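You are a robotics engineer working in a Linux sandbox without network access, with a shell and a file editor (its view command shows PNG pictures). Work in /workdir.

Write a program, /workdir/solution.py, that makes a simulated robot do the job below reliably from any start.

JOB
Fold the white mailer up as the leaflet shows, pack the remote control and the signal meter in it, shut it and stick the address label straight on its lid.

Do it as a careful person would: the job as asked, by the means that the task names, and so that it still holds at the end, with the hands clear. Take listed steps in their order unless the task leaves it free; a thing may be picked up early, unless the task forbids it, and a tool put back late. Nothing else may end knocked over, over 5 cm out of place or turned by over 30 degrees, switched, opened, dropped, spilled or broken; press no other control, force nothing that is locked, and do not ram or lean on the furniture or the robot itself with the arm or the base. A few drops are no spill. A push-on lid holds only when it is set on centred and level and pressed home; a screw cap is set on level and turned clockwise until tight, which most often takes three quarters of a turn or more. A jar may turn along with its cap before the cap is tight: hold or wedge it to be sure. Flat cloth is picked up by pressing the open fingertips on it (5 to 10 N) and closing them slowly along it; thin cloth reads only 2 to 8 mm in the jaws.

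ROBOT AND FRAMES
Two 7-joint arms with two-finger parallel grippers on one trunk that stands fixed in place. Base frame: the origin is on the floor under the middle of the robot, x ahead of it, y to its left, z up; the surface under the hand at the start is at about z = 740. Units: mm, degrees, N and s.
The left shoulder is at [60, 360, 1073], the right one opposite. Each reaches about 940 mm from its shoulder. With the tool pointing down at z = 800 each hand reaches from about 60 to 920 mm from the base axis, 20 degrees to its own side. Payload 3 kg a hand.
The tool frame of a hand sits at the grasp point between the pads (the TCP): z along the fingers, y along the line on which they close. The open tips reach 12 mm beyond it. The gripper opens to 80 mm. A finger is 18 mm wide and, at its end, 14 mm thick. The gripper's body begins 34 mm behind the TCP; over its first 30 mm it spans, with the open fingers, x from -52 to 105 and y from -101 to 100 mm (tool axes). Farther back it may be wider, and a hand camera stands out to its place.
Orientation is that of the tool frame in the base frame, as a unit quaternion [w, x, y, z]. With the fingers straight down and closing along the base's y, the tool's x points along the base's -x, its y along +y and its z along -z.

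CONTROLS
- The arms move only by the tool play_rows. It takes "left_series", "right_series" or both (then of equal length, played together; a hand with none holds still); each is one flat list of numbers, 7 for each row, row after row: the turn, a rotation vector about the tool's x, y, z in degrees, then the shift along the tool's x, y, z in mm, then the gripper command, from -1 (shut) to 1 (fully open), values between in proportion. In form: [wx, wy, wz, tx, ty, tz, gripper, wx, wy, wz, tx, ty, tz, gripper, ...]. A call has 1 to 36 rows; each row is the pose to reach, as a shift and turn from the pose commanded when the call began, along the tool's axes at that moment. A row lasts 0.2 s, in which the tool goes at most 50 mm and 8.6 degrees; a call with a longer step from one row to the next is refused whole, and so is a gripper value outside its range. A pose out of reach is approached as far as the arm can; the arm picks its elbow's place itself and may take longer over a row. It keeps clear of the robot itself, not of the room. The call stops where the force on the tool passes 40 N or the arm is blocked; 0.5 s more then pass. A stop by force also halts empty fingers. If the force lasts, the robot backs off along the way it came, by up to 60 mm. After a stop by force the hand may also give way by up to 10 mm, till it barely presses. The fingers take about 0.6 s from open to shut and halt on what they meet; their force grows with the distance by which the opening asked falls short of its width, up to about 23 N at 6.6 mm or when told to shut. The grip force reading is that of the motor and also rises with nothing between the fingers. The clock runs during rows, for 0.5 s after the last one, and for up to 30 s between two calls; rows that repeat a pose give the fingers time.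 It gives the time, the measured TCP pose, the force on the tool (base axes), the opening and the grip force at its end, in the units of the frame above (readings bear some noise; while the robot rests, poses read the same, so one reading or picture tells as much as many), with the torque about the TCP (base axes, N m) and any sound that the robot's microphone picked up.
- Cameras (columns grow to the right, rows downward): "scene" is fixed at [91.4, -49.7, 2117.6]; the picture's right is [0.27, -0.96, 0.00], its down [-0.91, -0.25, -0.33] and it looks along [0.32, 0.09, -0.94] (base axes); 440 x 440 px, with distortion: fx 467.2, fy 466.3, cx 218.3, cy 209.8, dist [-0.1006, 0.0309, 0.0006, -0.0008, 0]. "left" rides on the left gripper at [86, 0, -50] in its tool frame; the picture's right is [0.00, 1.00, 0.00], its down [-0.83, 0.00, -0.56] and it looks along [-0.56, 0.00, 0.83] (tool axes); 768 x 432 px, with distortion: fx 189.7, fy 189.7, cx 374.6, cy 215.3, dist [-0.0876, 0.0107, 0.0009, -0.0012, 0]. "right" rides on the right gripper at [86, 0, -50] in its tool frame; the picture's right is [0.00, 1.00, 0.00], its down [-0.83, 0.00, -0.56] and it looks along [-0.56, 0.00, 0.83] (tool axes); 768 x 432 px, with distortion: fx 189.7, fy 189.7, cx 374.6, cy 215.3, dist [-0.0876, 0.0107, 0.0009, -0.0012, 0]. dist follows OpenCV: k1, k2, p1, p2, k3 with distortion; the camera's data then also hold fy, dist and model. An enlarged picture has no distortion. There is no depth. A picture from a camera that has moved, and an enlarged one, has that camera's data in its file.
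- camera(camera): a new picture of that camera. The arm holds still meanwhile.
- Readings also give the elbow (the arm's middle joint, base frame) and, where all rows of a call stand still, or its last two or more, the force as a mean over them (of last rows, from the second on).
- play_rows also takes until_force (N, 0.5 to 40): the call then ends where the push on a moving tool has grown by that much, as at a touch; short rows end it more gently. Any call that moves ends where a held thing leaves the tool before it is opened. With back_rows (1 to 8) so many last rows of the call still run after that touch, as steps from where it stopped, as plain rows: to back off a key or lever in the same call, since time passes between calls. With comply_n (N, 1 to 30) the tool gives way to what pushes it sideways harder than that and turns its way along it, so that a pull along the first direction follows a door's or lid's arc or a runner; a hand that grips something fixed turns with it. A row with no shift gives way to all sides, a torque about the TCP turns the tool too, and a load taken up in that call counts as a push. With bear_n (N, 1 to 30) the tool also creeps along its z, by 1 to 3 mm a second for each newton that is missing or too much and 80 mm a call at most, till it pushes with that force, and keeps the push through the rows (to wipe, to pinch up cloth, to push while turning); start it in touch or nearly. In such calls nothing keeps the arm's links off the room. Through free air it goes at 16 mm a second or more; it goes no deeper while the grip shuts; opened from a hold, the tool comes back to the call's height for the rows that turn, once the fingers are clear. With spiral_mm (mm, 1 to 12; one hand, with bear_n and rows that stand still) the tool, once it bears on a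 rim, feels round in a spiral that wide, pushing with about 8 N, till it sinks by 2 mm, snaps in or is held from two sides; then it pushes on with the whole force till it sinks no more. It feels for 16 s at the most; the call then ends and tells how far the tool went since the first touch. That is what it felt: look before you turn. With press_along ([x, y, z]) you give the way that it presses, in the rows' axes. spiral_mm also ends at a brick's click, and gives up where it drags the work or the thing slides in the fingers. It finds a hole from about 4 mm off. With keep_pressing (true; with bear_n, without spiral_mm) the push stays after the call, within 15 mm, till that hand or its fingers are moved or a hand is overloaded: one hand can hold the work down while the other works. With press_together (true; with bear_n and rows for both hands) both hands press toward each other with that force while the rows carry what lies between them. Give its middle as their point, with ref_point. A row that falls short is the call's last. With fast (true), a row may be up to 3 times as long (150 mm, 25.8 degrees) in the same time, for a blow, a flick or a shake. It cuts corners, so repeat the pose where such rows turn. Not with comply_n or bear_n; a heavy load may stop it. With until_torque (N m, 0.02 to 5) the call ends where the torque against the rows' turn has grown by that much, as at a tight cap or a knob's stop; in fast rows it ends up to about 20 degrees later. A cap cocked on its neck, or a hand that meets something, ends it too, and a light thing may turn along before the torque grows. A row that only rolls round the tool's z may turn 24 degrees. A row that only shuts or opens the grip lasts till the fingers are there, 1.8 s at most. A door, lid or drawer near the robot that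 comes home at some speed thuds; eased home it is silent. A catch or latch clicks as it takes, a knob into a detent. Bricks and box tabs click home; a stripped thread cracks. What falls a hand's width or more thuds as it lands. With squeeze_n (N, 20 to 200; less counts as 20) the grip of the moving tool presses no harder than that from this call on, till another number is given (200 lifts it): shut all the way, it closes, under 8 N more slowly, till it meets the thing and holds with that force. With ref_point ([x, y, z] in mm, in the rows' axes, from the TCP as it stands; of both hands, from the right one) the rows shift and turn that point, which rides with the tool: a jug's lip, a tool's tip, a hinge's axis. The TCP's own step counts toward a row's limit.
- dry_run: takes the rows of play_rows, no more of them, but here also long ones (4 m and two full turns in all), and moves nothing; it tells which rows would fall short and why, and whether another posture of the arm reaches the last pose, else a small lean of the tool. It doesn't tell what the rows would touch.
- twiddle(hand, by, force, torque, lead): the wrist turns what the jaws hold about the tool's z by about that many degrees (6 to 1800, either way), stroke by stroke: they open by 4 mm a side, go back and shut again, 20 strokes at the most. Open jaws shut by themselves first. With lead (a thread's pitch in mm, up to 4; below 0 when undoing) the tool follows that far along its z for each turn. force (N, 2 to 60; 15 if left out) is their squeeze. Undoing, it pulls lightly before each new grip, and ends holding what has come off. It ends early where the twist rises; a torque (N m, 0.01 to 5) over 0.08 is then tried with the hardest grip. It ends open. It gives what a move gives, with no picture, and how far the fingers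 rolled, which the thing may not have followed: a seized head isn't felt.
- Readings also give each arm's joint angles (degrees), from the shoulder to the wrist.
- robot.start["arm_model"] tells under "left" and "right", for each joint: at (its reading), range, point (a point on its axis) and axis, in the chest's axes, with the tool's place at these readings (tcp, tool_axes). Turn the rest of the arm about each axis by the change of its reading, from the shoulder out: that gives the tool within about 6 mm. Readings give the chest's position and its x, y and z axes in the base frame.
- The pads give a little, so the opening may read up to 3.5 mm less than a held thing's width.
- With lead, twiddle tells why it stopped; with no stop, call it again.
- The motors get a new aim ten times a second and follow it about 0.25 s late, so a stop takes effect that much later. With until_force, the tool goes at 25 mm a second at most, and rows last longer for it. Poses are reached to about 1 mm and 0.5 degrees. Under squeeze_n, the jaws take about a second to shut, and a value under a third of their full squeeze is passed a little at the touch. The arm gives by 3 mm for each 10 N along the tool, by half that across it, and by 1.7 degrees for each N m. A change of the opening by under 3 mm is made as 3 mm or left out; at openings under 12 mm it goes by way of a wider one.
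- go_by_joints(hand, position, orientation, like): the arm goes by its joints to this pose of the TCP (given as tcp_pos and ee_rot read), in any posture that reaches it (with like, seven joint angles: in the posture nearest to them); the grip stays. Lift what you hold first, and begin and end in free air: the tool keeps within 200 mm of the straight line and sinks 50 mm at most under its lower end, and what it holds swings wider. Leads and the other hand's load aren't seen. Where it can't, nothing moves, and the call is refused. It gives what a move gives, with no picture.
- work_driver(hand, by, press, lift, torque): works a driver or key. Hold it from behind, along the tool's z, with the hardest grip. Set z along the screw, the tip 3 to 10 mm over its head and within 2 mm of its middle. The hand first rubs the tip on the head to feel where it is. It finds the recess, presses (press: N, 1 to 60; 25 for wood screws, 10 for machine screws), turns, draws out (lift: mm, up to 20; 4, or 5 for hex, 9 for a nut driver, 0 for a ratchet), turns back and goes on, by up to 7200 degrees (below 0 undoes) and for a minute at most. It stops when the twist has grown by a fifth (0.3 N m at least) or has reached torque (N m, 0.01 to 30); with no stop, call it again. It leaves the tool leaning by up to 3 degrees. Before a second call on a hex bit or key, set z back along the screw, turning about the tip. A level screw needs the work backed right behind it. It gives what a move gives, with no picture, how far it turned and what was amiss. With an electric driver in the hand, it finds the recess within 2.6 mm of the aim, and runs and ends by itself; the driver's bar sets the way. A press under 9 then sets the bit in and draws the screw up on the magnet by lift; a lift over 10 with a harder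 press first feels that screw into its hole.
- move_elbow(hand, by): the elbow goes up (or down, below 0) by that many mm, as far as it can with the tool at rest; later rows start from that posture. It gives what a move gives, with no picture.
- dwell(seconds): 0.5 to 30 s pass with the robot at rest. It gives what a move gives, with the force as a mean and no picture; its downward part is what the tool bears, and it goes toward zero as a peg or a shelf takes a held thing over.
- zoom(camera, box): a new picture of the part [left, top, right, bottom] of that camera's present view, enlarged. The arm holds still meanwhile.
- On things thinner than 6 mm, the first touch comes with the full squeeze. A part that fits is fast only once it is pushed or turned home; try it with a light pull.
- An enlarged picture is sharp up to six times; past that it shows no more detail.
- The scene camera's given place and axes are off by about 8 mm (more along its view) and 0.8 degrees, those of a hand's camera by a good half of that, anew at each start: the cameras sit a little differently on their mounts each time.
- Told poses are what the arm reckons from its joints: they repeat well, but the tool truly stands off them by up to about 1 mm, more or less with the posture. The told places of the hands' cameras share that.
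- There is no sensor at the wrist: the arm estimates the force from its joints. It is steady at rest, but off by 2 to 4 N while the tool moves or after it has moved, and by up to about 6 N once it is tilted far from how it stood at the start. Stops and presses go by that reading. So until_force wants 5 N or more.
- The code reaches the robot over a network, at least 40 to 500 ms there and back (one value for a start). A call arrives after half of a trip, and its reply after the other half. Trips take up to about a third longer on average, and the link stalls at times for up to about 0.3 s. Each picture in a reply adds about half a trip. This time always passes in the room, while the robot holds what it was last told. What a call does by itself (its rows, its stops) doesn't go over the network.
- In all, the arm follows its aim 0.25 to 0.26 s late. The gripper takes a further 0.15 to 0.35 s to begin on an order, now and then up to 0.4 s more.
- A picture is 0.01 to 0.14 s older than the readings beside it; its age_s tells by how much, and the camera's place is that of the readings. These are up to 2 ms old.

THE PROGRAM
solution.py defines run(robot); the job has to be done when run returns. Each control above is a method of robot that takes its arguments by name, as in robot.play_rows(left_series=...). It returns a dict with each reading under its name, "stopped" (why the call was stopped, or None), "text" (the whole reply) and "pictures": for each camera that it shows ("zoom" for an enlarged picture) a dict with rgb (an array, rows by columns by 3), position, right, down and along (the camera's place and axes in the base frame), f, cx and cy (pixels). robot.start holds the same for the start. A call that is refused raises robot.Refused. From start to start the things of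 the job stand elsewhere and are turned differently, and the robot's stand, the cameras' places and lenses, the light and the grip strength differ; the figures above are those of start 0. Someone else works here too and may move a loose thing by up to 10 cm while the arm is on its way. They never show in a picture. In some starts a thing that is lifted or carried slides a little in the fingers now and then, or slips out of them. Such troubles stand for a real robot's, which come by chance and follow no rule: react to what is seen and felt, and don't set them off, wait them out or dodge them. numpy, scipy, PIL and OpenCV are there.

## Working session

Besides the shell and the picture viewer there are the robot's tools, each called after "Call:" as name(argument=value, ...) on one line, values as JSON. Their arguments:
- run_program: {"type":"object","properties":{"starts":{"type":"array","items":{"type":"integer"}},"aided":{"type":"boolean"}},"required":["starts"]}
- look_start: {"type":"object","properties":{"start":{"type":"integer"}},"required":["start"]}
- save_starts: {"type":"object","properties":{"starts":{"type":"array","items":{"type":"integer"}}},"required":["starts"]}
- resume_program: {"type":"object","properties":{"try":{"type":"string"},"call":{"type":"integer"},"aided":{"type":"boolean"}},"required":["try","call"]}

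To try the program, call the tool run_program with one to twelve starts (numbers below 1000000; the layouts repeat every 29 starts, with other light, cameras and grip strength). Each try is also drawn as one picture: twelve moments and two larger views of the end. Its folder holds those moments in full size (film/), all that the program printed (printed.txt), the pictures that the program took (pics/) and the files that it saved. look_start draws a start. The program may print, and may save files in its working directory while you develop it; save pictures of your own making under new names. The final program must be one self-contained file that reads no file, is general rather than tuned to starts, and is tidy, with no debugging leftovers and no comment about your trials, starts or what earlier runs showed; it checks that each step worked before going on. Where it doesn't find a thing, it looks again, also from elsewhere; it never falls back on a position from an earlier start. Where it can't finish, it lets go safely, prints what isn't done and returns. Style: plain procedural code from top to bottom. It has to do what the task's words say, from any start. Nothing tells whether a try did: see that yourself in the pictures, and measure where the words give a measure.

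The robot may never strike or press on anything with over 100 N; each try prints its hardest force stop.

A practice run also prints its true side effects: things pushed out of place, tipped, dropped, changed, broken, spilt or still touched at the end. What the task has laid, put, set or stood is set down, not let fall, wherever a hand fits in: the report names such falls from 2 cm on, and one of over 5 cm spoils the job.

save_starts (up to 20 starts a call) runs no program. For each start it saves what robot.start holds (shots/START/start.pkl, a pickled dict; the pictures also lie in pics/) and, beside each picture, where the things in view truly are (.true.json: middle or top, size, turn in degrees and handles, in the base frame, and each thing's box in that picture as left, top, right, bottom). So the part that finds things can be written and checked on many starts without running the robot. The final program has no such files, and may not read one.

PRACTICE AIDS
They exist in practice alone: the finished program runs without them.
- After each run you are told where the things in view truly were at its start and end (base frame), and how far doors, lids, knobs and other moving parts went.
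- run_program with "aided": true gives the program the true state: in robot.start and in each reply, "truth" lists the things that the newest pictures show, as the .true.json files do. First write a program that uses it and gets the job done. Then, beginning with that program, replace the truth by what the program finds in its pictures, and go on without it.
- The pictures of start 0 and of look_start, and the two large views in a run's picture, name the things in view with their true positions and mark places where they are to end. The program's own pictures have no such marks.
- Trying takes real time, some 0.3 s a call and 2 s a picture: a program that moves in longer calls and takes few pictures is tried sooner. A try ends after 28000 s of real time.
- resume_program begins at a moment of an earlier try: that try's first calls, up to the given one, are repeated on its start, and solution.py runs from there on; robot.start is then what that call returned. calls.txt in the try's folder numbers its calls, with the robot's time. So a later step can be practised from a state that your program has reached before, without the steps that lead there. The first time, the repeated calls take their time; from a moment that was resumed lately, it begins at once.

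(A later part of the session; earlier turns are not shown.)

Call:
run_program(starts=[116,120,127,7,71,133,135,137,138,139], aided=true)

```text
start 116: the program ran to its end; ended at 1036 s after 535 calls; force stops 0; side effects: none; picture: runs/109_start116/film.png
truly, at the start (base frame, mm): white mailer middle [458.0, -12.0, 741.0], turned -79.0 degrees; remote control middle [485.0, 488.0, 748.0], turned -155.0 degrees; white mailer inside top [462.0, -11.0, 743.0], turned -79.0 degrees; signal meter middle [632.0, 238.0, 748.0], turned -94.0 degrees; address label middle [621.0, -303.0, 815.0], turned -112.0 degrees; white mailer right wall top middle [489.0, -167.0, 741.0], turned to -0.0 degrees (shut 90.0, open 0.0); white mailer right outer wall middle [482.0, -135.0, 741.0], turned to -0.0 degrees (shut 90.0, open 0.0); white mailer right inner wall middle [495.0, -198.0, 741.0], turned to -0.0 degrees (shut 90.0, open 0.0); white mailer right back ear middle [558.0, -109.0, 741.0], turned to 0.0 degrees (shut 90.0, open 0.0); white mailer left inner wall middle [422.0, 175.0, 741.0], turned to -0.0 degrees (shut 90.0, open 0.0); white mailer left wall top middle [428.0, 144.0, 741.0], turned to -0.0 degrees (shut 90.0, open 0.0); white mailer left back ear middle [514.0, 116.0, 741.0], turned to 0.0 degrees (shut 90.0, open 0.0); white mailer left outer wall middle [434.0, 112.0, 741.0], turned to -0.0 degrees (shut 90.0, open 0.0); white mailer right front ear middle [402.0, -140.0, 741.0], turned to -0.0 degrees (shut 90.0, open 0.0); white mailer right lid wing middle [636.0, -85.0, 741.0], turned to 0.0 degrees (shut 90.0, open 0.0); white mailer left lid wing middle [596.0, 123.0, 741.0], turned to 0.0 degrees (shut 90.0,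 open 0.0)
truly, at the end (base frame, mm): white mailer inside top [471.0, 17.0, 743.0], turned 0.0 degrees; signal meter middle [471.0, 16.0, 767.0], turned -1.0 degrees; address label middle [493.0, 13.0, 800.0], turned 0.0 degrees; white mailer lid middle [471.0, 14.0, 798.0], turned to 91.5 degrees (shut 90.0, open 0.0); white mailer back wall middle [471.0, 64.0, 771.0], turned to 91.1 degrees (shut 90.0, open 0.0); white mailer right wall top middle [564.0, 13.0, 800.0], turned to 92.1 degrees (shut 90.0, open 0.0); white mailer front wall middle [471.0, -39.0, 771.0], turned to 89.3 degrees (shut 90.0, open 0.0); white mailer tuck flap middle [471.0, -36.0, 770.0], turned to 88.1 degrees (shut 90.0, open 0.0); white mailer right lid wing middle [556.0, 14.0, 777.0], turned to 89.0 degrees (shut 90.0, open 0.0); white mailer right inner wall middle [560.0, 13.0, 772.0], turned to 87.2 degrees (shut 90.0, open 0.0); white mailer left wall top middle [378.0, 14.0, 800.0], turned to 93.7 degrees (shut 90.0, open 0.0); white mailer right outer wall middle [567.0, 13.0, 771.0], turned to 89.5 degrees (shut 90.0, open 0.0); white mailer left front ear middle [378.0, -16.0, 770.0], turned to 89.4 degrees (shut 90.0, open 0.0); white mailer left lid wing middle [387.0, 15.0, 777.0], turned to 90.2 degrees (shut 90.0, open 0.0); white mailer left inner wall middle [382.0, 14.0, 771.0], turned to 85.5 degrees (shut 90.0, open 0.0); white mailer left outer wall middle [375.0, 14.0, 771.0], turned to 89.5 degrees (shut 90.0, open 0.0)
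truly, parts that move: white mailer right wall top turns from 90 (shut) to 0 (open) degrees: -0 at the start, -0.4 to 92.4 on the way, 92.1 at the end; white mailer right outer wall turns from 90 (shut) to 0 (open) degrees: -0 at the start, -0 to 90.5 on the way, 89.5 at the end; white mailer right inner wall turns from 90 (shut) to 0 (open) degrees: -0 at the start, -0 to 116.6 on the way, 87.2 at the end; white mailer right back ear turns from 90 (shut) to 0 (open) degrees: 0 at the start, -39 to 148.4 on the way, 89.4 at the end; white mailer left inner wall turns from 90 (shut) to 0 (open) degrees: -0 at the start, -0 to 109.4 on the way, 85.5 at the end; white mailer left wall top turns from 90 (shut) to 0 (open) degrees: -0 at the start, -0.4 to 98.3 on the way, 93.7 at the end; white mailer left back ear turns from 90 (shut) to 0 (open) degrees: 0 at the start, -39 to 148 on the way, 89.5 at the end; white mailer left outer wall turns from 90 (shut) to 0 (open) degrees: -0 at the start, -0.1 to 90.4 on the way, 89.5 at the end
The mailer is folded, packed, shut and labelled.
step 14 calls 535 t 1035.7

start 120: the program ran to its end; ended at 1129 s after 523 calls; force stops 0; side effects: none; picture: runs/109_start120/film.png
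truly, at the start (base frame, mm): white mailer middle [472.0, -112.0, 741.0], turned -117.0 degrees; remote control middle [515.0, 335.0, 748.0], turned 50.0 degrees; white mailer inside top [476.0, -114.0, 743.0], turned -117.0 degrees; signal meter middle [653.0, 264.0, 748.0], turned -165.0 degrees; address label middle [686.0, -390.0, 815.0], turned -91.0 degrees; white mailer right back ear middle [492.0, -250.0, 741.0], turned to 0.0 degrees (shut 90.0, open 0.0); white mailer left inner wall middle [558.0, 58.0, 741.0], turned to -0.0 degrees (shut 90.0, open 0.0); white mailer right lid wing middle [568.0, -279.0, 741.0], turned to 0.0 degrees (shut 90.0, open 0.0); white mailer right wall top middle [401.0, -253.0, 741.0], turned to -0.0 degrees (shut 90.0, open 0.0); white mailer right outer wall middle [416.0, -224.0, 741.0], turned to -0.0 degrees (shut 90.0, open 0.0); white mailer right inner wall middle [386.0, -282.0, 741.0], turned to -0.0 degrees (shut 90.0, open 0.0); white mailer left wall top middle [544.0, 29.0, 741.0], turned to -0.0 degrees (shut 90.0, open 0.0); white mailer left front ear middle [453.0, 27.0, 741.0], turned to -0.0 degrees (shut 90.0, open 0.0); white mailer left outer wall middle [529.0, 0.0, 741.0], turned to -0.0 degrees (shut 90.0, open 0.0); white mailer back wall middle [545.0, -148.0, 741.0], turned to -0.0 degrees (shut 90.0, open 0.0); white mailer lid middle [616.0, -184.0, 741.0], turned to -0.0 degrees (shut 90.0, open 0.0)
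truly, at the end (base frame, mm): signal meter middle [448.0, 6.0, 767.0], turned 2.0 degrees; address label middle [471.0, 3.0, 800.0], turned 1.0 degrees; white mailer lid middle [449.0, 4.0, 798.0], turned to 91.5 degrees (shut 90.0, open 0.0); white mailer back wall middle [449.0, 54.0, 771.0], turned to 91.1 degrees (shut 90.0, open 0.0); white mailer front wall middle [449.0, -49.0, 771.0], turned to 89.3 degrees (shut 90.0, open 0.0); white mailer right wall top middle [541.0, 4.0, 800.0], turned to 92.9 degrees (shut 90.0, open 0.0); white mailer tuck flap middle [449.0, -46.0, 770.0], turned to 88.1 degrees (shut 90.0, open 0.0); white mailer right lid wing middle [533.0, 5.0, 777.0], turned to 89.9 degrees (shut 90.0, open 0.0); white mailer right inner wall middle [538.0, 4.0, 771.0], turned to 86.3 degrees (shut 90.0, open 0.0); white mailer left wall top middle [356.0, 3.0, 800.0], turned to 93.8 degrees (shut 90.0, open 0.0); white mailer right outer wall middle [545.0, 4.0, 771.0], turned to 89.5 degrees (shut 90.0, open 0.0); white mailer left front ear middle [356.0, -27.0, 770.0], turned to 89.4 degrees (shut 90.0, open 0.0); white mailer left lid wing middle [364.0, 4.0, 777.0], turned to 89.5 degrees (shut 90.0, open 0.0); white mailer left inner wall middle [360.0, 3.0, 771.0], turned to 85.5 degrees (shut 90.0, open 0.0); white mailer left outer wall middle [353.0, 3.0, 771.0], turned to 89.5 degrees (shut 90.0, open 0.0); leaflet middle [861.0, -58.0, 873.0], turned -91.0 degrees
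truly, parts that move: white mailer right back ear turns from 90 (shut) to 0 (open) degrees: 0 at the start, -46.7 to 147.8 on the way, 89.5 at the end; white mailer left inner wall turns from 90 (shut) to 0 (open) degrees: -0 at the start, -0 to 109.8 on the way, 85.5 at the end; white mailer right lid wing turns from 90 (shut) to 0 (open) degrees: 0 at the start, 0 to 152.2 on the way, 89.9 at the end; white mailer right wall top turns from 90 (shut) to 0 (open) degrees: -0 at the start, -0.4 to 93.2 on the way, 92.9 at the end; white mailer right outer wall turns from 90 (shut) to 0 (open) degrees: -0 at the start, -0.1 to 90.5 on the way, 89.5 at the end; white mailer right inner wall turns from 90 (shut) to 0 (open) degrees: -0 at the start, -0 to 112 on the way, 86.3 at the end; white mailer left wall top turns from 90 (shut) to 0 (open) degrees: -0 at the start, -0.4 to 98.2 on the way, 93.8 at the end; white mailer left front ear turns from 90 (shut) to 0 (open) degrees: -0 at the start, -33.5 to 143.7 on the way, 89.4 at the end
The mailer is folded, packed, shut and labelled.
step 14 calls 523 t 1128.1

start 127: the program ran to its end; ended at 1254 s after 578 calls; force stops 0; side effects: none; picture: runs/109_start127/film.png
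truly, at the start (base frame, mm): white mailer middle [553.0, 176.0, 741.0], turned -114.0 degrees; remote control middle [772.0, 422.0, 748.0], turned 70.0 degrees; white mailer inside top [557.0, 174.0, 743.0], turned -114.0 degrees; signal meter middle [564.0, 462.0, 748.0], turned -13.0 degrees; address label middle [700.0, -87.0, 815.0], turned -122.0 degrees; white mailer left front ear middle [527.0, 313.0, 741.0], turned to -0.0 degrees (shut 90.0, open 0.0); label feeder middle [735.0, -109.0, 777.0], turned -122.0 degrees; white mailer right lid wing middle [657.0, 14.0, 741.0], turned to 0.0 degrees (shut 90.0, open 0.0); white mailer left inner wall middle [630.0, 350.0, 741.0], turned to -0.0 degrees (shut 90.0, open 0.0); white mailer right back ear middle [579.0, 38.0, 741.0], turned to 0.0 degrees (shut 90.0, open 0.0); white mailer left wall top middle [617.0, 321.0, 741.0], turned to -0.0 degrees (shut 90.0, open 0.0); white mailer left outer wall middle [604.0, 291.0, 741.0], turned to -0.0 degrees (shut 90.0, open 0.0); white mailer lid middle [700.0, 111.0, 741.0], turned to -0.0 degrees (shut 90.0, open 0.0); white mailer right outer wall middle [502.0, 61.0, 741.0], turned to -0.0 degrees (shut 90.0, open 0.0); white mailer right wall top middle [489.0, 31.0, 741.0], turned to -0.0 degrees (shut 90.0, open 0.0); white mailer back wall middle [627.0, 143.0, 741.0], turned to -0.0 degrees (shut 90.0, open 0.0)
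truly, at the end (base frame, mm): white mailer middle [520.0, 159.0, 741.0], turned 0.0 degrees; white mailer inside top [520.0, 163.0, 743.0], turned 0.0 degrees; signal meter middle [519.0, 158.0, 767.0], turned 0.0 degrees; address label middle [542.0, 159.0, 800.0], turned 1.0 degrees; white mailer lid middle [520.0, 159.0, 798.0], turned to 91.5 degrees (shut 90.0, open 0.0); white mailer back wall middle [519.0, 210.0, 771.0], turned to 91.1 degrees (shut 90.0, open 0.0); white mailer right wall top middle [613.0, 160.0, 800.0], turned to 93.0 degrees (shut 90.0, open 0.0); white mailer front wall middle [520.0, 107.0, 771.0], turned to 89.3 degrees (shut 90.0, open 0.0); white mailer tuck flap middle [520.0, 110.0, 770.0], turned to 88.1 degrees (shut 90.0, open 0.0); white mailer right lid wing middle [604.0, 161.0, 777.0], turned to 90.2 degrees (shut 90.0, open 0.0); white mailer right inner wall middle [609.0, 160.0, 771.0], turned to 86.3 degrees (shut 90.0, open 0.0); white mailer left wall top middle [427.0, 158.0, 800.0], turned to 93.4 degrees (shut 90.0, open 0.0); white mailer right outer wall middle [616.0, 160.0, 771.0], turned to 89.5 degrees (shut 90.0, open 0.0); white mailer left lid wing middle [435.0, 160.0, 777.0], turned to 89.8 degrees (shut 90.0, open 0.0); white mailer left front ear middle [427.0, 129.0, 770.0], turned to 89.4 degrees (shut 90.0, open 0.0); white mailer left inner wall middle [431.0, 158.0, 771.0], turned to 85.9 degrees (shut 90.0, open 0.0)
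truly, parts that move: white mailer left front ear turns from 90 (shut) to 0 (open) degrees: -0 at the start, -27.8 to 144.2 on the way, 89.4 at the end; white mailer right lid wing turns from 90 (shut) to 0 (open) degrees: 0 at the start, 0 to 153.2 on the way, 90.2 at the end; white mailer left inner wall turns from 90 (shut) to 0 (open) degrees: -0 at the start, -0 to 109.6 on the way, 85.9 at the end; white mailer right back ear turns from 90 (shut) to 0 (open) degrees: 0 at the start, -39.2 to 147.9 on the way, 89.5 at the end; white mailer left wall top turns from 90 (shut) to 0 (open) degrees: -0 at the start, -0.4 to 98.3 on the way, 93.4 at the end; white mailer left outer wall turns from 90 (shut) to 0 (open) degrees: -0 at the start, -0.8 to 90.4 on the way, 89.6 at the end; white mailer lid turns from 90 (shut) to 0 (open) degrees: -0 at the start, -140 to 91.5 on the way, 91.5 at the end; white mailer right outer wall turns from 90 (shut) to 0 (open) degrees: -0 at the start, -0 to 90.5 on the way, 89.5 at the end
The mailer is folded, packed, shut and labelled.
step 14 calls 578 t 1252.0

start 7: the program ran to its end; ended at 1221 s after 614 calls; force stops 0; side effects: none; picture: runs/109_start7/film.png
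truly, at the start (base frame, mm): white mailer middle [606.0, 4.0, 741.0], turned 62.0 degrees; remote control middle [725.0, 408.0, 748.0], turned 68.0 degrees; white mailer inside top [603.0, 5.0, 743.0], turned 62.0 degrees; signal meter middle [492.0, 307.0, 748.0], turned 11.0 degrees; address label middle [501.0, -385.0, 815.0], turned -76.0 degrees; white mailer left wall top middle [533.0, -137.0, 741.0], turned to -0.0 degrees (shut 90.0, open 0.0); white mailer left inner wall middle [518.0, -165.0, 741.0], turned to -0.0 degrees (shut 90.0, open 0.0); white mailer left outer wall middle [548.0, -108.0, 741.0], turned to -0.0 degrees (shut 90.0, open 0.0); white mailer left back ear middle [482.0, -61.0, 741.0], turned to 0.0 degrees (shut 90.0, open 0.0); white mailer left front ear middle [623.0, -135.0, 741.0], turned to -0.0 degrees (shut 90.0, open 0.0); white mailer right lid wing middle [513.0, 172.0, 741.0], turned to 0.0 degrees (shut 90.0, open 0.0); white mailer left lid wing middle [415.0, -16.0, 741.0], turned to 0.0 degrees (shut 90.0, open 0.0); white mailer right back ear middle [589.0, 142.0, 741.0], turned to 0.0 degrees (shut 90.0, open 0.0); white mailer back wall middle [534.0, 41.0, 741.0], turned to -0.0 degrees (shut 90.0, open 0.0); white mailer front wall middle [678.0, -34.0, 741.0], turned to 0.0 degrees (shut 90.0, open 0.0); white mailer tuck flap middle [397.0, 113.0, 741.0], turned to -0.0 degrees (shut 90.0, open 0.0)
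truly, at the end (base frame, mm): white mailer inside top [472.0, 20.0, 743.0], turned 0.0 degrees; signal meter middle [473.0, 20.0, 767.0], turned 178.0 degrees; address label middle [495.0, 14.0, 800.0], turned 0.0 degrees; white mailer lid middle [472.0, 16.0, 798.0], turned to 91.5 degrees (shut 90.0, open 0.0); white mailer back wall middle [472.0, 67.0, 771.0], turned to 91.1 degrees (shut 90.0, open 0.0); white mailer front wall middle [472.0, -36.0, 771.0], turned to 89.3 degrees (shut 90.0, open 0.0); white mailer right wall top middle [565.0, 15.0, 800.0], turned to 92.6 degrees (shut 90.0, open 0.0); white mailer tuck flap middle [472.0, -33.0, 770.0], turned to 88.1 degrees (shut 90.0, open 0.0); white mailer right front ear middle [565.0, -14.0, 770.0], turned to 89.4 degrees (shut 90.0, open 0.0); white mailer right lid wing middle [557.0, 17.0, 777.0], turned to 90.0 degrees (shut 90.0, open 0.0); white mailer right inner wall middle [561.0, 15.0, 772.0], turned to 86.7 degrees (shut 90.0, open 0.0); white mailer left wall top middle [380.0, 16.0, 800.0], turned to 93.9 degrees (shut 90.0, open 0.0); white mailer right outer wall middle [568.0, 15.0, 771.0], turned to 89.5 degrees (shut 90.0, open 0.0); white mailer left front ear middle [380.0, -13.0, 770.0], turned to 89.4 degrees (shut 90.0, open 0.0); white mailer left lid wing middle [387.0, 17.0, 777.0], turned to 89.0 degrees (shut 90.0, open 0.0); white mailer left inner wall middle [383.0, 16.0, 771.0], turned to 85.4 degrees (shut 90.0, open 0.0)
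truly, parts that move: white mailer left wall top turns from 90 (shut) to 0 (open) degrees: -0 at the start, -0.4 to 98.3 on the way, 93.9 at the end; white mailer left inner wall turns from 90 (shut) to 0 (open) degrees: -0 at the start, -0 to 109.5 on the way, 85.4 at the end; white mailer left outer wall turns from 90 (shut) to 0 (open) degrees: -0 at the start, -0 to 90.4 on the way, 89.6 at the end; white mailer left back ear turns from 90 (shut) to 0 (open) degrees: 0 at the start, -34.6 to 148 on the way, 89.5 at the end; white mailer left front ear turns from 90 (shut) to 0 (open) degrees: -0 at the start, -35.2 to 144.6 on the way, 89.4 at the end; white mailer right lid wing turns from 90 (shut) to 0 (open) degrees: 0 at the start, 0 to 152.2 on the way, 90 at the end; white mailer left lid wing turns from 90 (shut) to 0 (open) degrees: 0 at the start, 0 to 150.1 on the way, 89 at the end; white mailer right back ear turns from 90 (shut) to 0 (open) degrees: 0 at the start, -34.6 to 147.7 on the way, 89.5 at the end
Trouble: the side wall did not roll over the ears
The mailer is folded, packed, shut and labelled.
step 14 calls 614 t 1220.5

start 71: the program ran to its end; ended at 1402 s after 686 calls; force stops 0; side effects: none; picture: runs/109_start71/film.png
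truly, at the start (base frame, mm): white mailer middle [557.0, 57.0, 741.0], turned 117.0 degrees; remote control middle [345.0, 275.0, 748.0], turned -38.0 degrees; white mailer inside top [553.0, 56.0, 743.0], turned 117.0 degrees; signal meter middle [477.0, 367.0, 748.0], turned 39.0 degrees; address label middle [378.0, -200.0, 815.0], turned -105.0 degrees; white mailer right inner wall middle [471.0, 227.0, 741.0], turned to -0.0 degrees (shut 90.0, open 0.0); white mailer lid middle [413.0, -15.0, 741.0], turned to -0.0 degrees (shut 90.0, open 0.0); white mailer right wall top middle [485.0, 199.0, 741.0], turned to -0.0 degrees (shut 90.0, open 0.0); white mailer tuck flap middle [346.0, -49.0, 741.0], turned to -0.0 degrees (shut 90.0, open 0.0); label feeder middle [417.0, -210.0, 777.0], turned -105.0 degrees; white mailer left lid wing middle [461.0, -110.0, 741.0], turned to 0.0 degrees (shut 90.0, open 0.0); white mailer right front ear middle [576.0, 196.0, 741.0], turned to -0.0 degrees (shut 90.0, open 0.0); white mailer back wall middle [484.0, 21.0, 741.0], turned to -0.0 degrees (shut 90.0, open 0.0); white mailer right outer wall middle [500.0, 169.0, 741.0], turned to -0.0 degrees (shut 90.0, open 0.0); white mailer right lid wing middle [366.0, 79.0, 741.0], turned to 0.0 degrees (shut 90.0, open 0.0); white mailer left back ear middle [538.0, -81.0, 741.0], turned to 0.0 degrees (shut 90.0, open 0.0)
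truly, at the end (base frame, mm): white mailer inside top [454.0, 249.0, 743.0], turned 180.0 degrees; signal meter middle [455.0, 251.0, 767.0], turned -2.0 degrees; address label middle [433.0, 253.0, 800.0], turned 180.0 degrees; white mailer lid middle [454.0, 252.0, 798.0], turned to 91.5 degrees (shut 90.0, open 0.0); white mailer back wall middle [454.0, 202.0, 771.0], turned to 91.2 degrees (shut 90.0, open 0.0); white mailer left wall top middle [547.0, 252.0, 800.0], turned to 93.7 degrees (shut 90.0, open 0.0); white mailer front wall middle [454.0, 305.0, 771.0], turned to 89.3 degrees (shut 90.0, open 0.0); white mailer tuck flap middle [454.0, 302.0, 770.0], turned to 88.1 degrees (shut 90.0, open 0.0); white mailer left lid wing middle [539.0, 251.0, 777.0], turned to 89.9 degrees (shut 90.0, open 0.0); white mailer left inner wall middle [543.0, 252.0, 771.0], turned to 85.5 degrees (shut 90.0, open 0.0); white mailer left outer wall middle [550.0, 252.0, 771.0], turned to 89.5 degrees (shut 90.0, open 0.0); white mailer right wall top middle [361.0, 253.0, 800.0], turned to 91.8 degrees (shut 90.0, open 0.0); white mailer right back ear middle [361.0, 225.0, 769.0], turned to 89.5 degrees (shut 90.0, open 0.0); white mailer right lid wing middle [369.0, 252.0, 777.0], turned to 89.4 degrees (shut 90.0, open 0.0); white mailer right inner wall middle [365.0, 253.0, 772.0], turned to 87.5 degrees (shut 90.0, open 0.0); white mailer right outer wall middle [358.0, 253.0, 771.0], turned to 89.5 degrees (shut 90.0, open 0.0)
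truly, parts that move: white mailer right inner wall turns from 90 (shut) to 0 (open) degrees: -0 at the start, -0 to 122.5 on the way, 87.5 at the end; white mailer lid turns from 90 (shut) to 0 (open) degrees: -0 at the start, -140 to 91.5 on the way, 91.5 at the end; white mailer right wall top turns from 90 (shut) to 0 (open) degrees: -0 at the start, -0.3 to 92.1 on the way, 91.8 at the end; white mailer tuck flap turns from 90 (shut) to 0 (open) degrees: -0 at the start, -0 to 114.9 on the way, 88.1 at the end; white mailer left lid wing turns from 90 (shut) to 0 (open) degrees: 0 at the start, 0 to 152.2 on the way, 89.9 at the end; white mailer right front ear turns from 90 (shut) to 0 (open) degrees: -0 at the start, -35.4 to 143.7 on the way, 89.4 at the end; white mailer back wall turns from 90 (shut) to 0 (open) degrees: -0 at the start, -0 to 150.2 on the way, 91.2 at the end; white mailer right outer wall turns from 90 (shut) to 0 (open) degrees: -0 at the start, -0.6 to 90.5 on the way, 89.5 at the end
Trouble: the remote was not between the fingers
The mailer is folded, packed, shut and labelled.
step 14 calls 686 t 1401.1

start 133: the program ran to its end; ended at 985 s after 503 calls; force stops 0; side effects: none; picture: runs/109_start133/film.png
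truly, at the start (base frame, mm): white mailer middle [493.0, 10.0, 741.0], turned -48.0 degrees; remote control middle [548.0, 282.0, 748.0], turned 178.0 degrees; white mailer inside top [495.0, 12.0, 743.0], turned -48.0 degrees; signal meter middle [491.0, 427.0, 748.0], turned 17.0 degrees; address label middle [665.0, -408.0, 815.0], turned -82.0 degrees; white mailer right outer wall middle [577.0, -83.0, 741.0], turned to -0.0 degrees (shut 90.0, open 0.0); white mailer right wall top middle [599.0, -108.0, 741.0], turned to -0.0 degrees (shut 90.0, open 0.0); white mailer right front ear middle [511.0, -129.0, 741.0], turned to -0.0 degrees (shut 90.0, open 0.0); white mailer right inner wall middle [620.0, -131.0, 741.0], turned to -0.0 degrees (shut 90.0, open 0.0); white mailer right back ear middle [629.0, -22.0, 741.0], turned to 0.0 degrees (shut 90.0, open 0.0); white mailer front wall middle [433.0, -45.0, 741.0], turned to 0.0 degrees (shut 90.0, open 0.0); white mailer left lid wing middle [540.0, 196.0, 741.0], turned to 0.0 degrees (shut 90.0, open 0.0); white mailer back wall middle [553.0, 64.0, 741.0], turned to -0.0 degrees (shut 90.0, open 0.0); white mailer left back ear middle [474.0, 148.0, 741.0], turned to 0.0 degrees (shut 90.0, open 0.0); white mailer right lid wing middle [683.0, 39.0, 741.0], turned to 0.0 degrees (shut 90.0, open 0.0); white mailer tuck flap middle [667.0, 169.0, 741.0], turned to -0.0 degrees (shut 90.0, open 0.0)
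truly, at the end (base frame, mm): white mailer inside top [472.0, 9.0, 743.0], turned 0.0 degrees; signal meter middle [474.0, 8.0, 767.0], turned -180.0 degrees; address label middle [494.0, 5.0, 800.0], turned 0.0 degrees; white mailer lid middle [472.0, 6.0, 798.0], turned to 91.5 degrees (shut 90.0, open 0.0); white mailer back wall middle [472.0, 56.0, 771.0], turned to 91.1 degrees (shut 90.0, open 0.0); white mailer right wall top middle [565.0, 5.0, 800.0], turned to 91.2 degrees (shut 90.0, open 0.0); white mailer front wall middle [472.0, -47.0, 771.0], turned to 89.3 degrees (shut 90.0, open 0.0); white mailer tuck flap middle [472.0, -44.0, 770.0], turned to 88.1 degrees (shut 90.0, open 0.0); white mailer right front ear middle [564.0, -24.0, 770.0], turned to 89.4 degrees (shut 90.0, open 0.0); white mailer right lid wing middle [557.0, 7.0, 777.0], turned to 89.2 degrees (shut 90.0, open 0.0); white mailer right inner wall middle [561.0, 5.0, 772.0], turned to 88.1 degrees (shut 90.0, open 0.0); white mailer right outer wall middle [568.0, 5.0, 771.0], turned to 89.5 degrees (shut 90.0, open 0.0); white mailer left wall top middle [379.0, 5.0, 800.0], turned to 93.8 degrees (shut 90.0, open 0.0); white mailer left front ear middle [379.0, -24.0, 770.0], turned to 89.4 degrees (shut 90.0, open 0.0); white mailer left lid wing middle [387.0, 7.0, 777.0], turned to 89.8 degrees (shut 90.0, open 0.0); white mailer left inner wall middle [383.0, 5.0, 771.0], turned to 85.5 degrees (shut 90.0, open 0.0)
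truly, parts that move: white mailer right outer wall turns from 90 (shut) to 0 (open) degrees: -0 at the start, -0 to 90.4 on the way, 89.5 at the end; white mailer right wall top turns from 90 (shut) to 0 (open) degrees: -0 at the start, -0.4 to 93.9 on the way, 91.2 at the end; white mailer right front ear turns from 90 (shut) to 0 (open) degrees: -0 at the start, -33.6 to 143.4 on the way, 89.4 at the end; white mailer right inner wall turns from 90 (shut) to 0 (open) degrees: -0 at the start, -0 to 110.8 on the way, 88.1 at the end; white mailer right back ear turns from 90 (shut) to 0 (open) degrees: 0 at the start, -48.5 to 147.1 on the way, 89.5 at the end; white mailer front wall turns from 90 (shut) to 0 (open) degrees: 0 at the start, 0 to 150.1 on the way, 89.3 at the end; white mailer left lid wing turns from 90 (shut) to 0 (open) degrees: 0 at the start, 0 to 152.1 on the way, 89.8 at the end; white mailer back wall turns from 90 (shut) to 0 (open) degrees: -0 at the start, -0 to 151.9 on the way, 91.1 at the end
The mailer is folded, packed, shut and labelled.
step 14 calls 503 t 984.6

start 135: the program ran to its end; ended at 1292 s after 631 calls; force stops 0; side effects: none; picture: runs/109_start135/film.png
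truly, at the start (base frame, mm): white mailer middle [450.0, -75.0, 741.0], turned -77.0 degrees; remote control middle [504.0, 194.0, 748.0], turned 137.0 degrees; white mailer inside top [454.0, -74.0, 743.0], turned -77.0 degrees; signal meter middle [346.0, 265.0, 748.0], turned 107.0 degrees; address label middle [542.0, -364.0, 815.0], turned -119.0 degrees; white mailer left lid wing middle [584.0, 64.0, 741.0], turned to 0.0 degrees (shut 90.0, open 0.0); white mailer left back ear middle [503.0, 55.0, 741.0], turned to 0.0 degrees (shut 90.0, open 0.0); white mailer left inner wall middle [409.0, 111.0, 741.0], turned to -0.0 degrees (shut 90.0, open 0.0); white mailer left wall top middle [416.0, 80.0, 741.0], turned to -0.0 degrees (shut 90.0, open 0.0); white mailer left outer wall middle [423.0, 48.0, 741.0], turned to -0.0 degrees (shut 90.0, open 0.0); white mailer lid middle [607.0, -40.0, 741.0], turned to -0.0 degrees (shut 90.0, open 0.0); white mailer tuck flap middle [681.0, -23.0, 741.0], turned to -0.0 degrees (shut 90.0, open 0.0); white mailer back wall middle [530.0, -57.0, 741.0], turned to -0.0 degrees (shut 90.0, open 0.0); white mailer right inner wall middle [492.0, -261.0, 741.0], turned to -0.0 degrees (shut 90.0, open 0.0); white mailer right wall top middle [485.0, -229.0, 741.0], turned to -0.0 degrees (shut 90.0, open 0.0); label feeder middle [578.0, -384.0, 777.0], turned -119.0 degrees
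truly, at the end (base frame, mm): signal meter middle [447.0, 18.0, 767.0], turned 178.0 degrees; address label middle [469.0, 14.0, 800.0], turned 0.0 degrees; white mailer lid middle [448.0, 14.0, 798.0], turned to 91.5 degrees (shut 90.0, open 0.0); white mailer back wall middle [447.0, 65.0, 771.0], turned to 91.1 degrees (shut 90.0, open 0.0); white mailer front wall middle [448.0, -38.0, 771.0], turned to 89.3 degrees (shut 90.0, open 0.0); white mailer right wall top middle [540.0, 14.0, 800.0], turned to 92.8 degrees (shut 90.0, open 0.0); white mailer tuck flap middle [448.0, -35.0, 770.0], turned to 88.1 degrees (shut 90.0, open 0.0); white mailer right lid wing middle [532.0, 16.0, 777.0], turned to 89.5 degrees (shut 90.0, open 0.0); white mailer right inner wall middle [536.0, 14.0, 772.0], turned to 86.5 degrees (shut 90.0, open 0.0); white mailer right outer wall middle [544.0, 14.0, 771.0], turned to 89.5 degrees (shut 90.0, open 0.0); white mailer left wall top middle [355.0, 13.0, 800.0], turned to 93.7 degrees (shut 90.0, open 0.0); white mailer left front ear middle [355.0, -16.0, 770.0], turned to 89.4 degrees (shut 90.0, open 0.0); white mailer left lid wing middle [363.0, 15.0, 777.0], turned to 90.2 degrees (shut 90.0, open 0.0); white mailer left inner wall middle [359.0, 13.0, 771.0], turned to 85.6 degrees (shut 90.0, open 0.0); white mailer left outer wall middle [351.0, 13.0, 771.0], turned to 89.5 degrees (shut 90.0, open 0.0); label feeder middle [577.0, -384.0, 777.0], turned -118.0 degrees
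truly, parts that move: white mailer left lid wing turns from 90 (shut) to 0 (open) degrees: 0 at the start, 0 to 152.3 on the way, 90.2 at the end; white mailer left back ear turns from 90 (shut) to 0 (open) degrees: 0 at the start, -46.8 to 147.7 on the way, 89.5 at the end; white mailer left inner wall turns from 90 (shut) to 0 (open) degrees: -0 at the start, -0 to 110.2 on the way, 85.6 at the end; white mailer left wall top turns from 90 (shut) to 0 (open) degrees: -0 at the start, -0.4 to 98.2 on the way, 93.7 at the end; white mailer left outer wall turns from 90 (shut) to 0 (open) degrees: -0 at the start, -0.5 to 90.5 on the way, 89.5 at the end; white mailer lid turns from 90 (shut) to 0 (open) degrees: -0 at the start, -140 to 91.5 on the way, 91.5 at the end; white mailer tuck flap turns from 90 (shut) to 0 (open) degrees: -0 at the start, -0 to 113 on the way, 88.1 at the end; white mailer back wall turns from 90 (shut) to 0 (open) degrees: -0 at the start, -0 to 151.5 on the way, 91.1 at the end
Trouble: the meter slipped out of the fingers
Trouble: the meter slipped out of the fingers
The mailer is folded, packed, shut and labelled.
step 14 calls 631 t 1290.9

start 137: the program ran to its end; ended at 1208 s after 560 calls; force stops 1, the hardest at 40 N; side effects: none; picture: runs/109_start137/film.png
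truly, at the start (base frame, mm): white mailer middle [556.0, 108.0, 741.0], turned 166.0 degrees; remote control middle [488.0, 390.0, 748.0], turned -57.0 degrees; white mailer inside top [555.0, 104.0, 743.0], turned 166.0 degrees; signal meter middle [770.0, 355.0, 748.0], turned 7.0 degrees; address label middle [523.0, -337.0, 815.0], turned -114.0 degrees; white mailer lid middle [517.0, -48.0, 741.0], turned to -0.0 degrees (shut 90.0, open 0.0); white mailer tuck flap middle [499.0, -121.0, 741.0], turned to -0.0 degrees (shut 90.0, open 0.0); white mailer right lid wing middle [414.0, -22.0, 741.0], turned to 0.0 degrees (shut 90.0, open 0.0); white mailer back wall middle [536.0, 29.0, 741.0], turned to -0.0 degrees (shut 90.0, open 0.0); white mailer left lid wing middle [620.0, -74.0, 741.0], turned to 0.0 degrees (shut 90.0, open 0.0); white mailer right back ear middle [425.0, 58.0, 741.0], turned to 0.0 degrees (shut 90.0, open 0.0); white mailer left back ear middle [648.0, 3.0, 741.0], turned to 0.0 degrees (shut 90.0, open 0.0); white mailer right outer wall middle [434.0, 138.0, 741.0], turned to -0.0 degrees (shut 90.0, open 0.0); white mailer right front ear middle [463.0, 213.0, 741.0], turned to -0.0 degrees (shut 90.0, open 0.0); white mailer right wall top middle [402.0, 146.0, 741.0], turned to -0.0 degrees (shut 90.0, open 0.0); white mailer front wall middle [575.0, 186.0, 741.0], turned to 0.0 degrees (shut 90.0, open 0.0)
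truly, at the end (base frame, mm): signal meter middle [477.0, 18.0, 767.0], turned 179.0 degrees; address label middle [497.0, 11.0, 800.0], turned -2.0 degrees; white mailer lid middle [475.0, 12.0, 798.0], turned to 91.5 degrees (shut 90.0, open 0.0); white mailer back wall middle [476.0, 63.0, 771.0], turned to 91.1 degrees (shut 90.0, open 0.0); white mailer front wall middle [473.0, -40.0, 771.0], turned to 89.3 degrees (shut 90.0, open 0.0); white mailer right wall top middle [567.0, 10.0, 800.0], turned to 92.4 degrees (shut 90.0, open 0.0); white mailer tuck flap middle [473.0, -37.0, 770.0], turned to 88.1 degrees (shut 90.0, open 0.0); white mailer right lid wing middle [559.0, 11.0, 777.0], turned to 90.0 degrees (shut 90.0, open 0.0); white mailer left wall top middle [382.0, 14.0, 800.0], turned to 92.8 degrees (shut 90.0, open 0.0); white mailer right inner wall middle [563.0, 10.0, 772.0], turned to 86.9 degrees (shut 90.0, open 0.0); white mailer right outer wall middle [571.0, 10.0, 771.0], turned to 89.5 degrees (shut 90.0, open 0.0); white mailer left lid wing middle [390.0, 15.0, 777.0], turned to 89.4 degrees (shut 90.0, open 0.0); white mailer left front ear middle [381.0, -15.0, 770.0], turned to 89.4 degrees (shut 90.0, open 0.0); white mailer left inner wall middle [386.0, 14.0, 772.0], turned to 86.5 degrees (shut 90.0, open 0.0); white mailer left outer wall middle [379.0, 14.0, 771.0], turned to 89.5 degrees (shut 90.0, open 0.0); label feeder middle [561.0, -354.0, 777.0], turned -114.0 degrees
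truly, parts that move: white mailer lid turns from 90 (shut) to 0 (open) degrees: -0 at the start, -140 to 91.5 on the way, 91.5 at the end; white mailer tuck flap turns from 90 (shut) to 0 (open) degrees: -0 at the start, -0 to 113.5 on the way, 88.1 at the end; white mailer right lid wing turns from 90 (shut) to 0 (open) degrees: 0 at the start, 0 to 152.2 on the way, 90 at the end; white mailer back wall turns from 90 (shut) to 0 (open) degrees: -0 at the start, -0 to 150 on the way, 91.1 at the end; white mailer left lid wing turns from 90 (shut) to 0 (open) degrees: 0 at the start, 0 to 150.9 on the way, 89.4 at the end; white mailer right back ear turns from 90 (shut) to 0 (open) degrees: 0 at the start, -41 to 147.6 on the way, 89.5 at the end; white mailer left back ear turns from 90 (shut) to 0 (open) degrees: 0 at the start, -41 to 147.7 on the way, 89.5 at the end; white mailer right outer wall turns from 90 (shut) to 0 (open) degrees: -0 at the start, -0.2 to 90.5 on the way, 89.5 at the end
Trouble: a move was stopped: stopped in row 32 (left hand): the force on the tool passed its limit at 40 N (the readings are from after the stop); the commanded pose is now the measured one
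The mailer is folded, packed, shut and labelled.
step 14 calls 560 t 1206.1

start 138: the program ran to its end; ended at 1270 s after 559 calls; force stops 0; side effects: none; picture: runs/109_start138/film.png
truly, at the start (base frame, mm): white mailer middle [451.0, -65.0, 741.0], turned -82.0 degrees; remote control middle [557.0, 352.0, 748.0], turned -95.0 degrees; white mailer inside top [455.0, -64.0, 743.0], turned -82.0 degrees; signal meter middle [555.0, 186.0, 748.0], turned -89.0 degrees; address label middle [482.0, -362.0, 815.0], turned -114.0 degrees; label feeder middle [520.0, -379.0, 777.0], turned -114.0 degrees; white mailer right back ear middle [546.0, -168.0, 741.0], turned to 0.0 degrees (shut 90.0, open 0.0); white mailer right inner wall middle [477.0, -253.0, 741.0], turned to 0.0 degrees (shut 90.0, open 0.0); white mailer right lid wing middle [625.0, -148.0, 741.0], turned to 0.0 degrees (shut 90.0, open 0.0); white mailer right wall top middle [472.0, -221.0, 741.0], turned to 0.0 degrees (shut 90.0, open 0.0); white mailer right outer wall middle [468.0, -189.0, 741.0], turned to -0.0 degrees (shut 90.0, open 0.0); white mailer left lid wing middle [596.0, 62.0, 741.0], turned to 0.0 degrees (shut 90.0, open 0.0); white mailer left inner wall middle [426.0, 124.0, 741.0], turned to -0.0 degrees (shut 90.0, open 0.0); white mailer left back ear middle [515.0, 60.0, 741.0], turned to 0.0 degrees (shut 90.0, open 0.0); white mailer back wall middle [532.0, -54.0, 741.0], turned to -0.0 degrees (shut 90.0, open 0.0); white mailer right front ear middle [388.0, -189.0, 741.0], turned to -0.0 degrees (shut 90.0, open 0.0)
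truly, at the end (base frame, mm): signal meter middle [444.0, 15.0, 767.0], turned 0.0 degrees; address label middle [468.0, 12.0, 800.0], turned 0.0 degrees; white mailer lid middle [446.0, 13.0, 798.0], turned to 91.5 degrees (shut 90.0, open 0.0); white mailer back wall middle [445.0, 63.0, 771.0], turned to 91.1 degrees (shut 90.0, open 0.0); white mailer front wall middle [446.0, -39.0, 771.0], turned to 89.3 degrees (shut 90.0, open 0.0); white mailer right wall top middle [538.0, 13.0, 800.0], turned to 93.7 degrees (shut 90.0, open 0.0); white mailer tuck flap middle [446.0, -36.0, 770.0], turned to 88.0 degrees (shut 90.0, open 0.0); white mailer right lid wing middle [530.0, 14.0, 777.0], turned to 90.1 degrees (shut 90.0, open 0.0); white mailer right inner wall middle [535.0, 13.0, 771.0], turned to 85.6 degrees (shut 90.0, open 0.0); white mailer right outer wall middle [542.0, 13.0, 771.0], turned to 89.5 degrees (shut 90.0, open 0.0); white mailer left wall top middle [353.0, 12.0, 800.0], turned to 93.7 degrees (shut 90.0, open 0.0); white mailer left front ear middle [353.0, -17.0, 770.0], turned to 89.4 degrees (shut 90.0, open 0.0); white mailer left lid wing middle [361.0, 13.0, 777.0], turned to 90.7 degrees (shut 90.0, open 0.0); white mailer left inner wall middle [357.0, 12.0, 771.0], turned to 85.6 degrees (shut 90.0, open 0.0); white mailer left outer wall middle [350.0, 12.0, 771.0], turned to 89.5 degrees (shut 90.0, open 0.0); label feeder middle [520.0, -379.0, 777.0], turned -114.0 degrees
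truly, parts that move: white mailer right back ear turns from 90 (shut) to 0 (open) degrees: 0 at the start, -45.8 to 147.5 on the way, 89.5 at the end; white mailer right inner wall turns from 90 (shut) to 0 (open) degrees: 0 at the start, 0 to 111.2 on the way, 85.6 at the end; white mailer right lid wing turns from 90 (shut) to 0 (open) degrees: 0 at the start, 0 to 152.9 on the way, 90.1 at the end; white mailer right wall top turns from 90 (shut) to 0 (open) degrees: 0 at the start, -0.4 to 94 on the way, 93.7 at the end; white mailer right outer wall turns from 90 (shut) to 0 (open) degrees: -0 at the start, -0.3 to 90.5 on the way, 89.5 at the end; white mailer left lid wing turns from 90 (shut) to 0 (open) degrees: 0 at the start, 0 to 152.9 on the way, 90.7 at the end; white mailer left inner wall turns from 90 (shut) to 0 (open) degrees: -0 at the start, -0 to 109.8 on the way, 85.6 at the end; white mailer left back ear turns from 90 (shut) to 0 (open) degrees: 0 at the start, -45.8 to 147.7 on the way, 89.5 at the end
The mailer is folded, packed, shut and labelled.
step 14 calls 559 t 1268.2

start 139: the program ran to its end; ended at 1360 s after 636 calls; force stops 0; side effects: none; picture: runs/109_start139/film.png
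truly, at the start (base frame, mm): white mailer middle [449.0, 101.0, 741.0], turned 42.0 degrees; remote control middle [455.0, 452.0, 748.0], turned 10.0 degrees; white mailer inside top [447.0, 104.0, 743.0], turned 42.0 degrees; signal meter middle [573.0, 334.0, 748.0], turned 104.0 degrees; address label middle [389.0, -261.0, 815.0], turned -61.0 degrees; label feeder middle [425.0, -241.0, 777.0], turned -61.0 degrees; white mailer left front ear middle [417.0, -35.0, 741.0], turned to -0.0 degrees (shut 90.0, open 0.0); white mailer front wall middle [503.0, 40.0, 741.0], turned to 0.0 degrees (shut 90.0, open 0.0); white mailer right lid wing middle [421.0, 291.0, 741.0], turned to 0.0 degrees (shut 90.0, open 0.0); white mailer right back ear middle [482.0, 236.0, 741.0], turned to 0.0 degrees (shut 90.0, open 0.0); leaflet middle [813.0, -12.0, 873.0], turned -94.0 degrees; white mailer right inner wall middle [591.0, 227.0, 741.0], turned to -0.0 degrees (shut 90.0, open 0.0); white mailer right wall top middle [567.0, 206.0, 741.0], turned to -0.0 degrees (shut 90.0, open 0.0); white mailer right outer wall middle [543.0, 184.0, 741.0], turned to -0.0 degrees (shut 90.0, open 0.0); white mailer right front ear middle [588.0, 118.0, 741.0], turned to -0.0 degrees (shut 90.0, open 0.0); white mailer left outer wall middle [356.0, 17.0, 741.0], turned to -0.0 degrees (shut 90.0, open 0.0)
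truly, at the end (base frame, mm): signal meter middle [477.0, 107.0, 767.0], turned 178.0 degrees; address label middle [494.0, 105.0, 800.0], turned 0.0 degrees; white mailer lid middle [472.0, 107.0, 798.0], turned to 91.5 degrees (shut 90.0, open 0.0); white mailer back wall middle [472.0, 157.0, 771.0], turned to 91.2 degrees (shut 90.0, open 0.0); white mailer right wall top middle [565.0, 107.0, 800.0], turned to 92.1 degrees (shut 90.0, open 0.0); white mailer front wall middle [472.0, 55.0, 771.0], turned to 89.3 degrees (shut 90.0, open 0.0); white mailer tuck flap middle [472.0, 58.0, 770.0], turned to 88.1 degrees (shut 90.0, open 0.0); white mailer right lid wing middle [557.0, 108.0, 777.0], turned to 89.3 degrees (shut 90.0, open 0.0); white mailer right inner wall middle [561.0, 107.0, 772.0], turned to 87.2 degrees (shut 90.0, open 0.0); white mailer right outer wall middle [568.0, 107.0, 771.0], turned to 89.5 degrees (shut 90.0, open 0.0); white mailer left wall top middle [379.0, 106.0, 800.0], turned to 93.7 degrees (shut 90.0, open 0.0); white mailer left front ear middle [380.0, 77.0, 770.0], turned to 89.4 degrees (shut 90.0, open 0.0); white mailer left lid wing middle [387.0, 107.0, 777.0], turned to 89.4 degrees (shut 90.0, open 0.0); white mailer left inner wall middle [383.0, 106.0, 771.0], turned to 85.6 degrees (shut 90.0, open 0.0); white mailer left outer wall middle [376.0, 106.0, 771.0], turned to 89.5 degrees (shut 90.0, open 0.0); label feeder middle [424.0, -242.0, 777.0], turned -61.0 degrees
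truly, parts that move: white mailer left front ear turns from 90 (shut) to 0 (open) degrees: -0 at the start, -31.7 to 143.6 on the way, 89.4 at the end; white mailer front wall turns from 90 (shut) to 0 (open) degrees: 0 at the start, 0 to 149.5 on the way, 89.3 at the end; white mailer right lid wing turns from 90 (shut) to 0 (open) degrees: 0 at the start, 0 to 150.6 on the way, 89.3 at the end; white mailer right back ear turns from 90 (shut) to 0 (open) degrees: 0 at the start, -37.7 to 147.7 on the way, 89.5 at the end; white mailer right inner wall turns from 90 (shut) to 0 (open) degrees: -0 at the start, -0 to 118.3 on the way, 87.2 at the end; white mailer right wall top turns from 90 (shut) to 0 (open) degrees: -0 at the start, -0.4 to 92.5 on the way, 92.1 at the end; white mailer right outer wall turns from 90 (shut) to 0 (open) degrees: -0 at the start, -0.1 to 90.5 on the way, 89.5 at the end; white mailer right front ear turns from 90 (shut) to 0 (open) degrees: -0 at the start, -31.7 to 143.9 on the way, 89.4 at the end
Trouble: the remote was not between the fingers
The mailer is folded, packed, shut and labelled.
step 14 calls 636 t 1358.0
```

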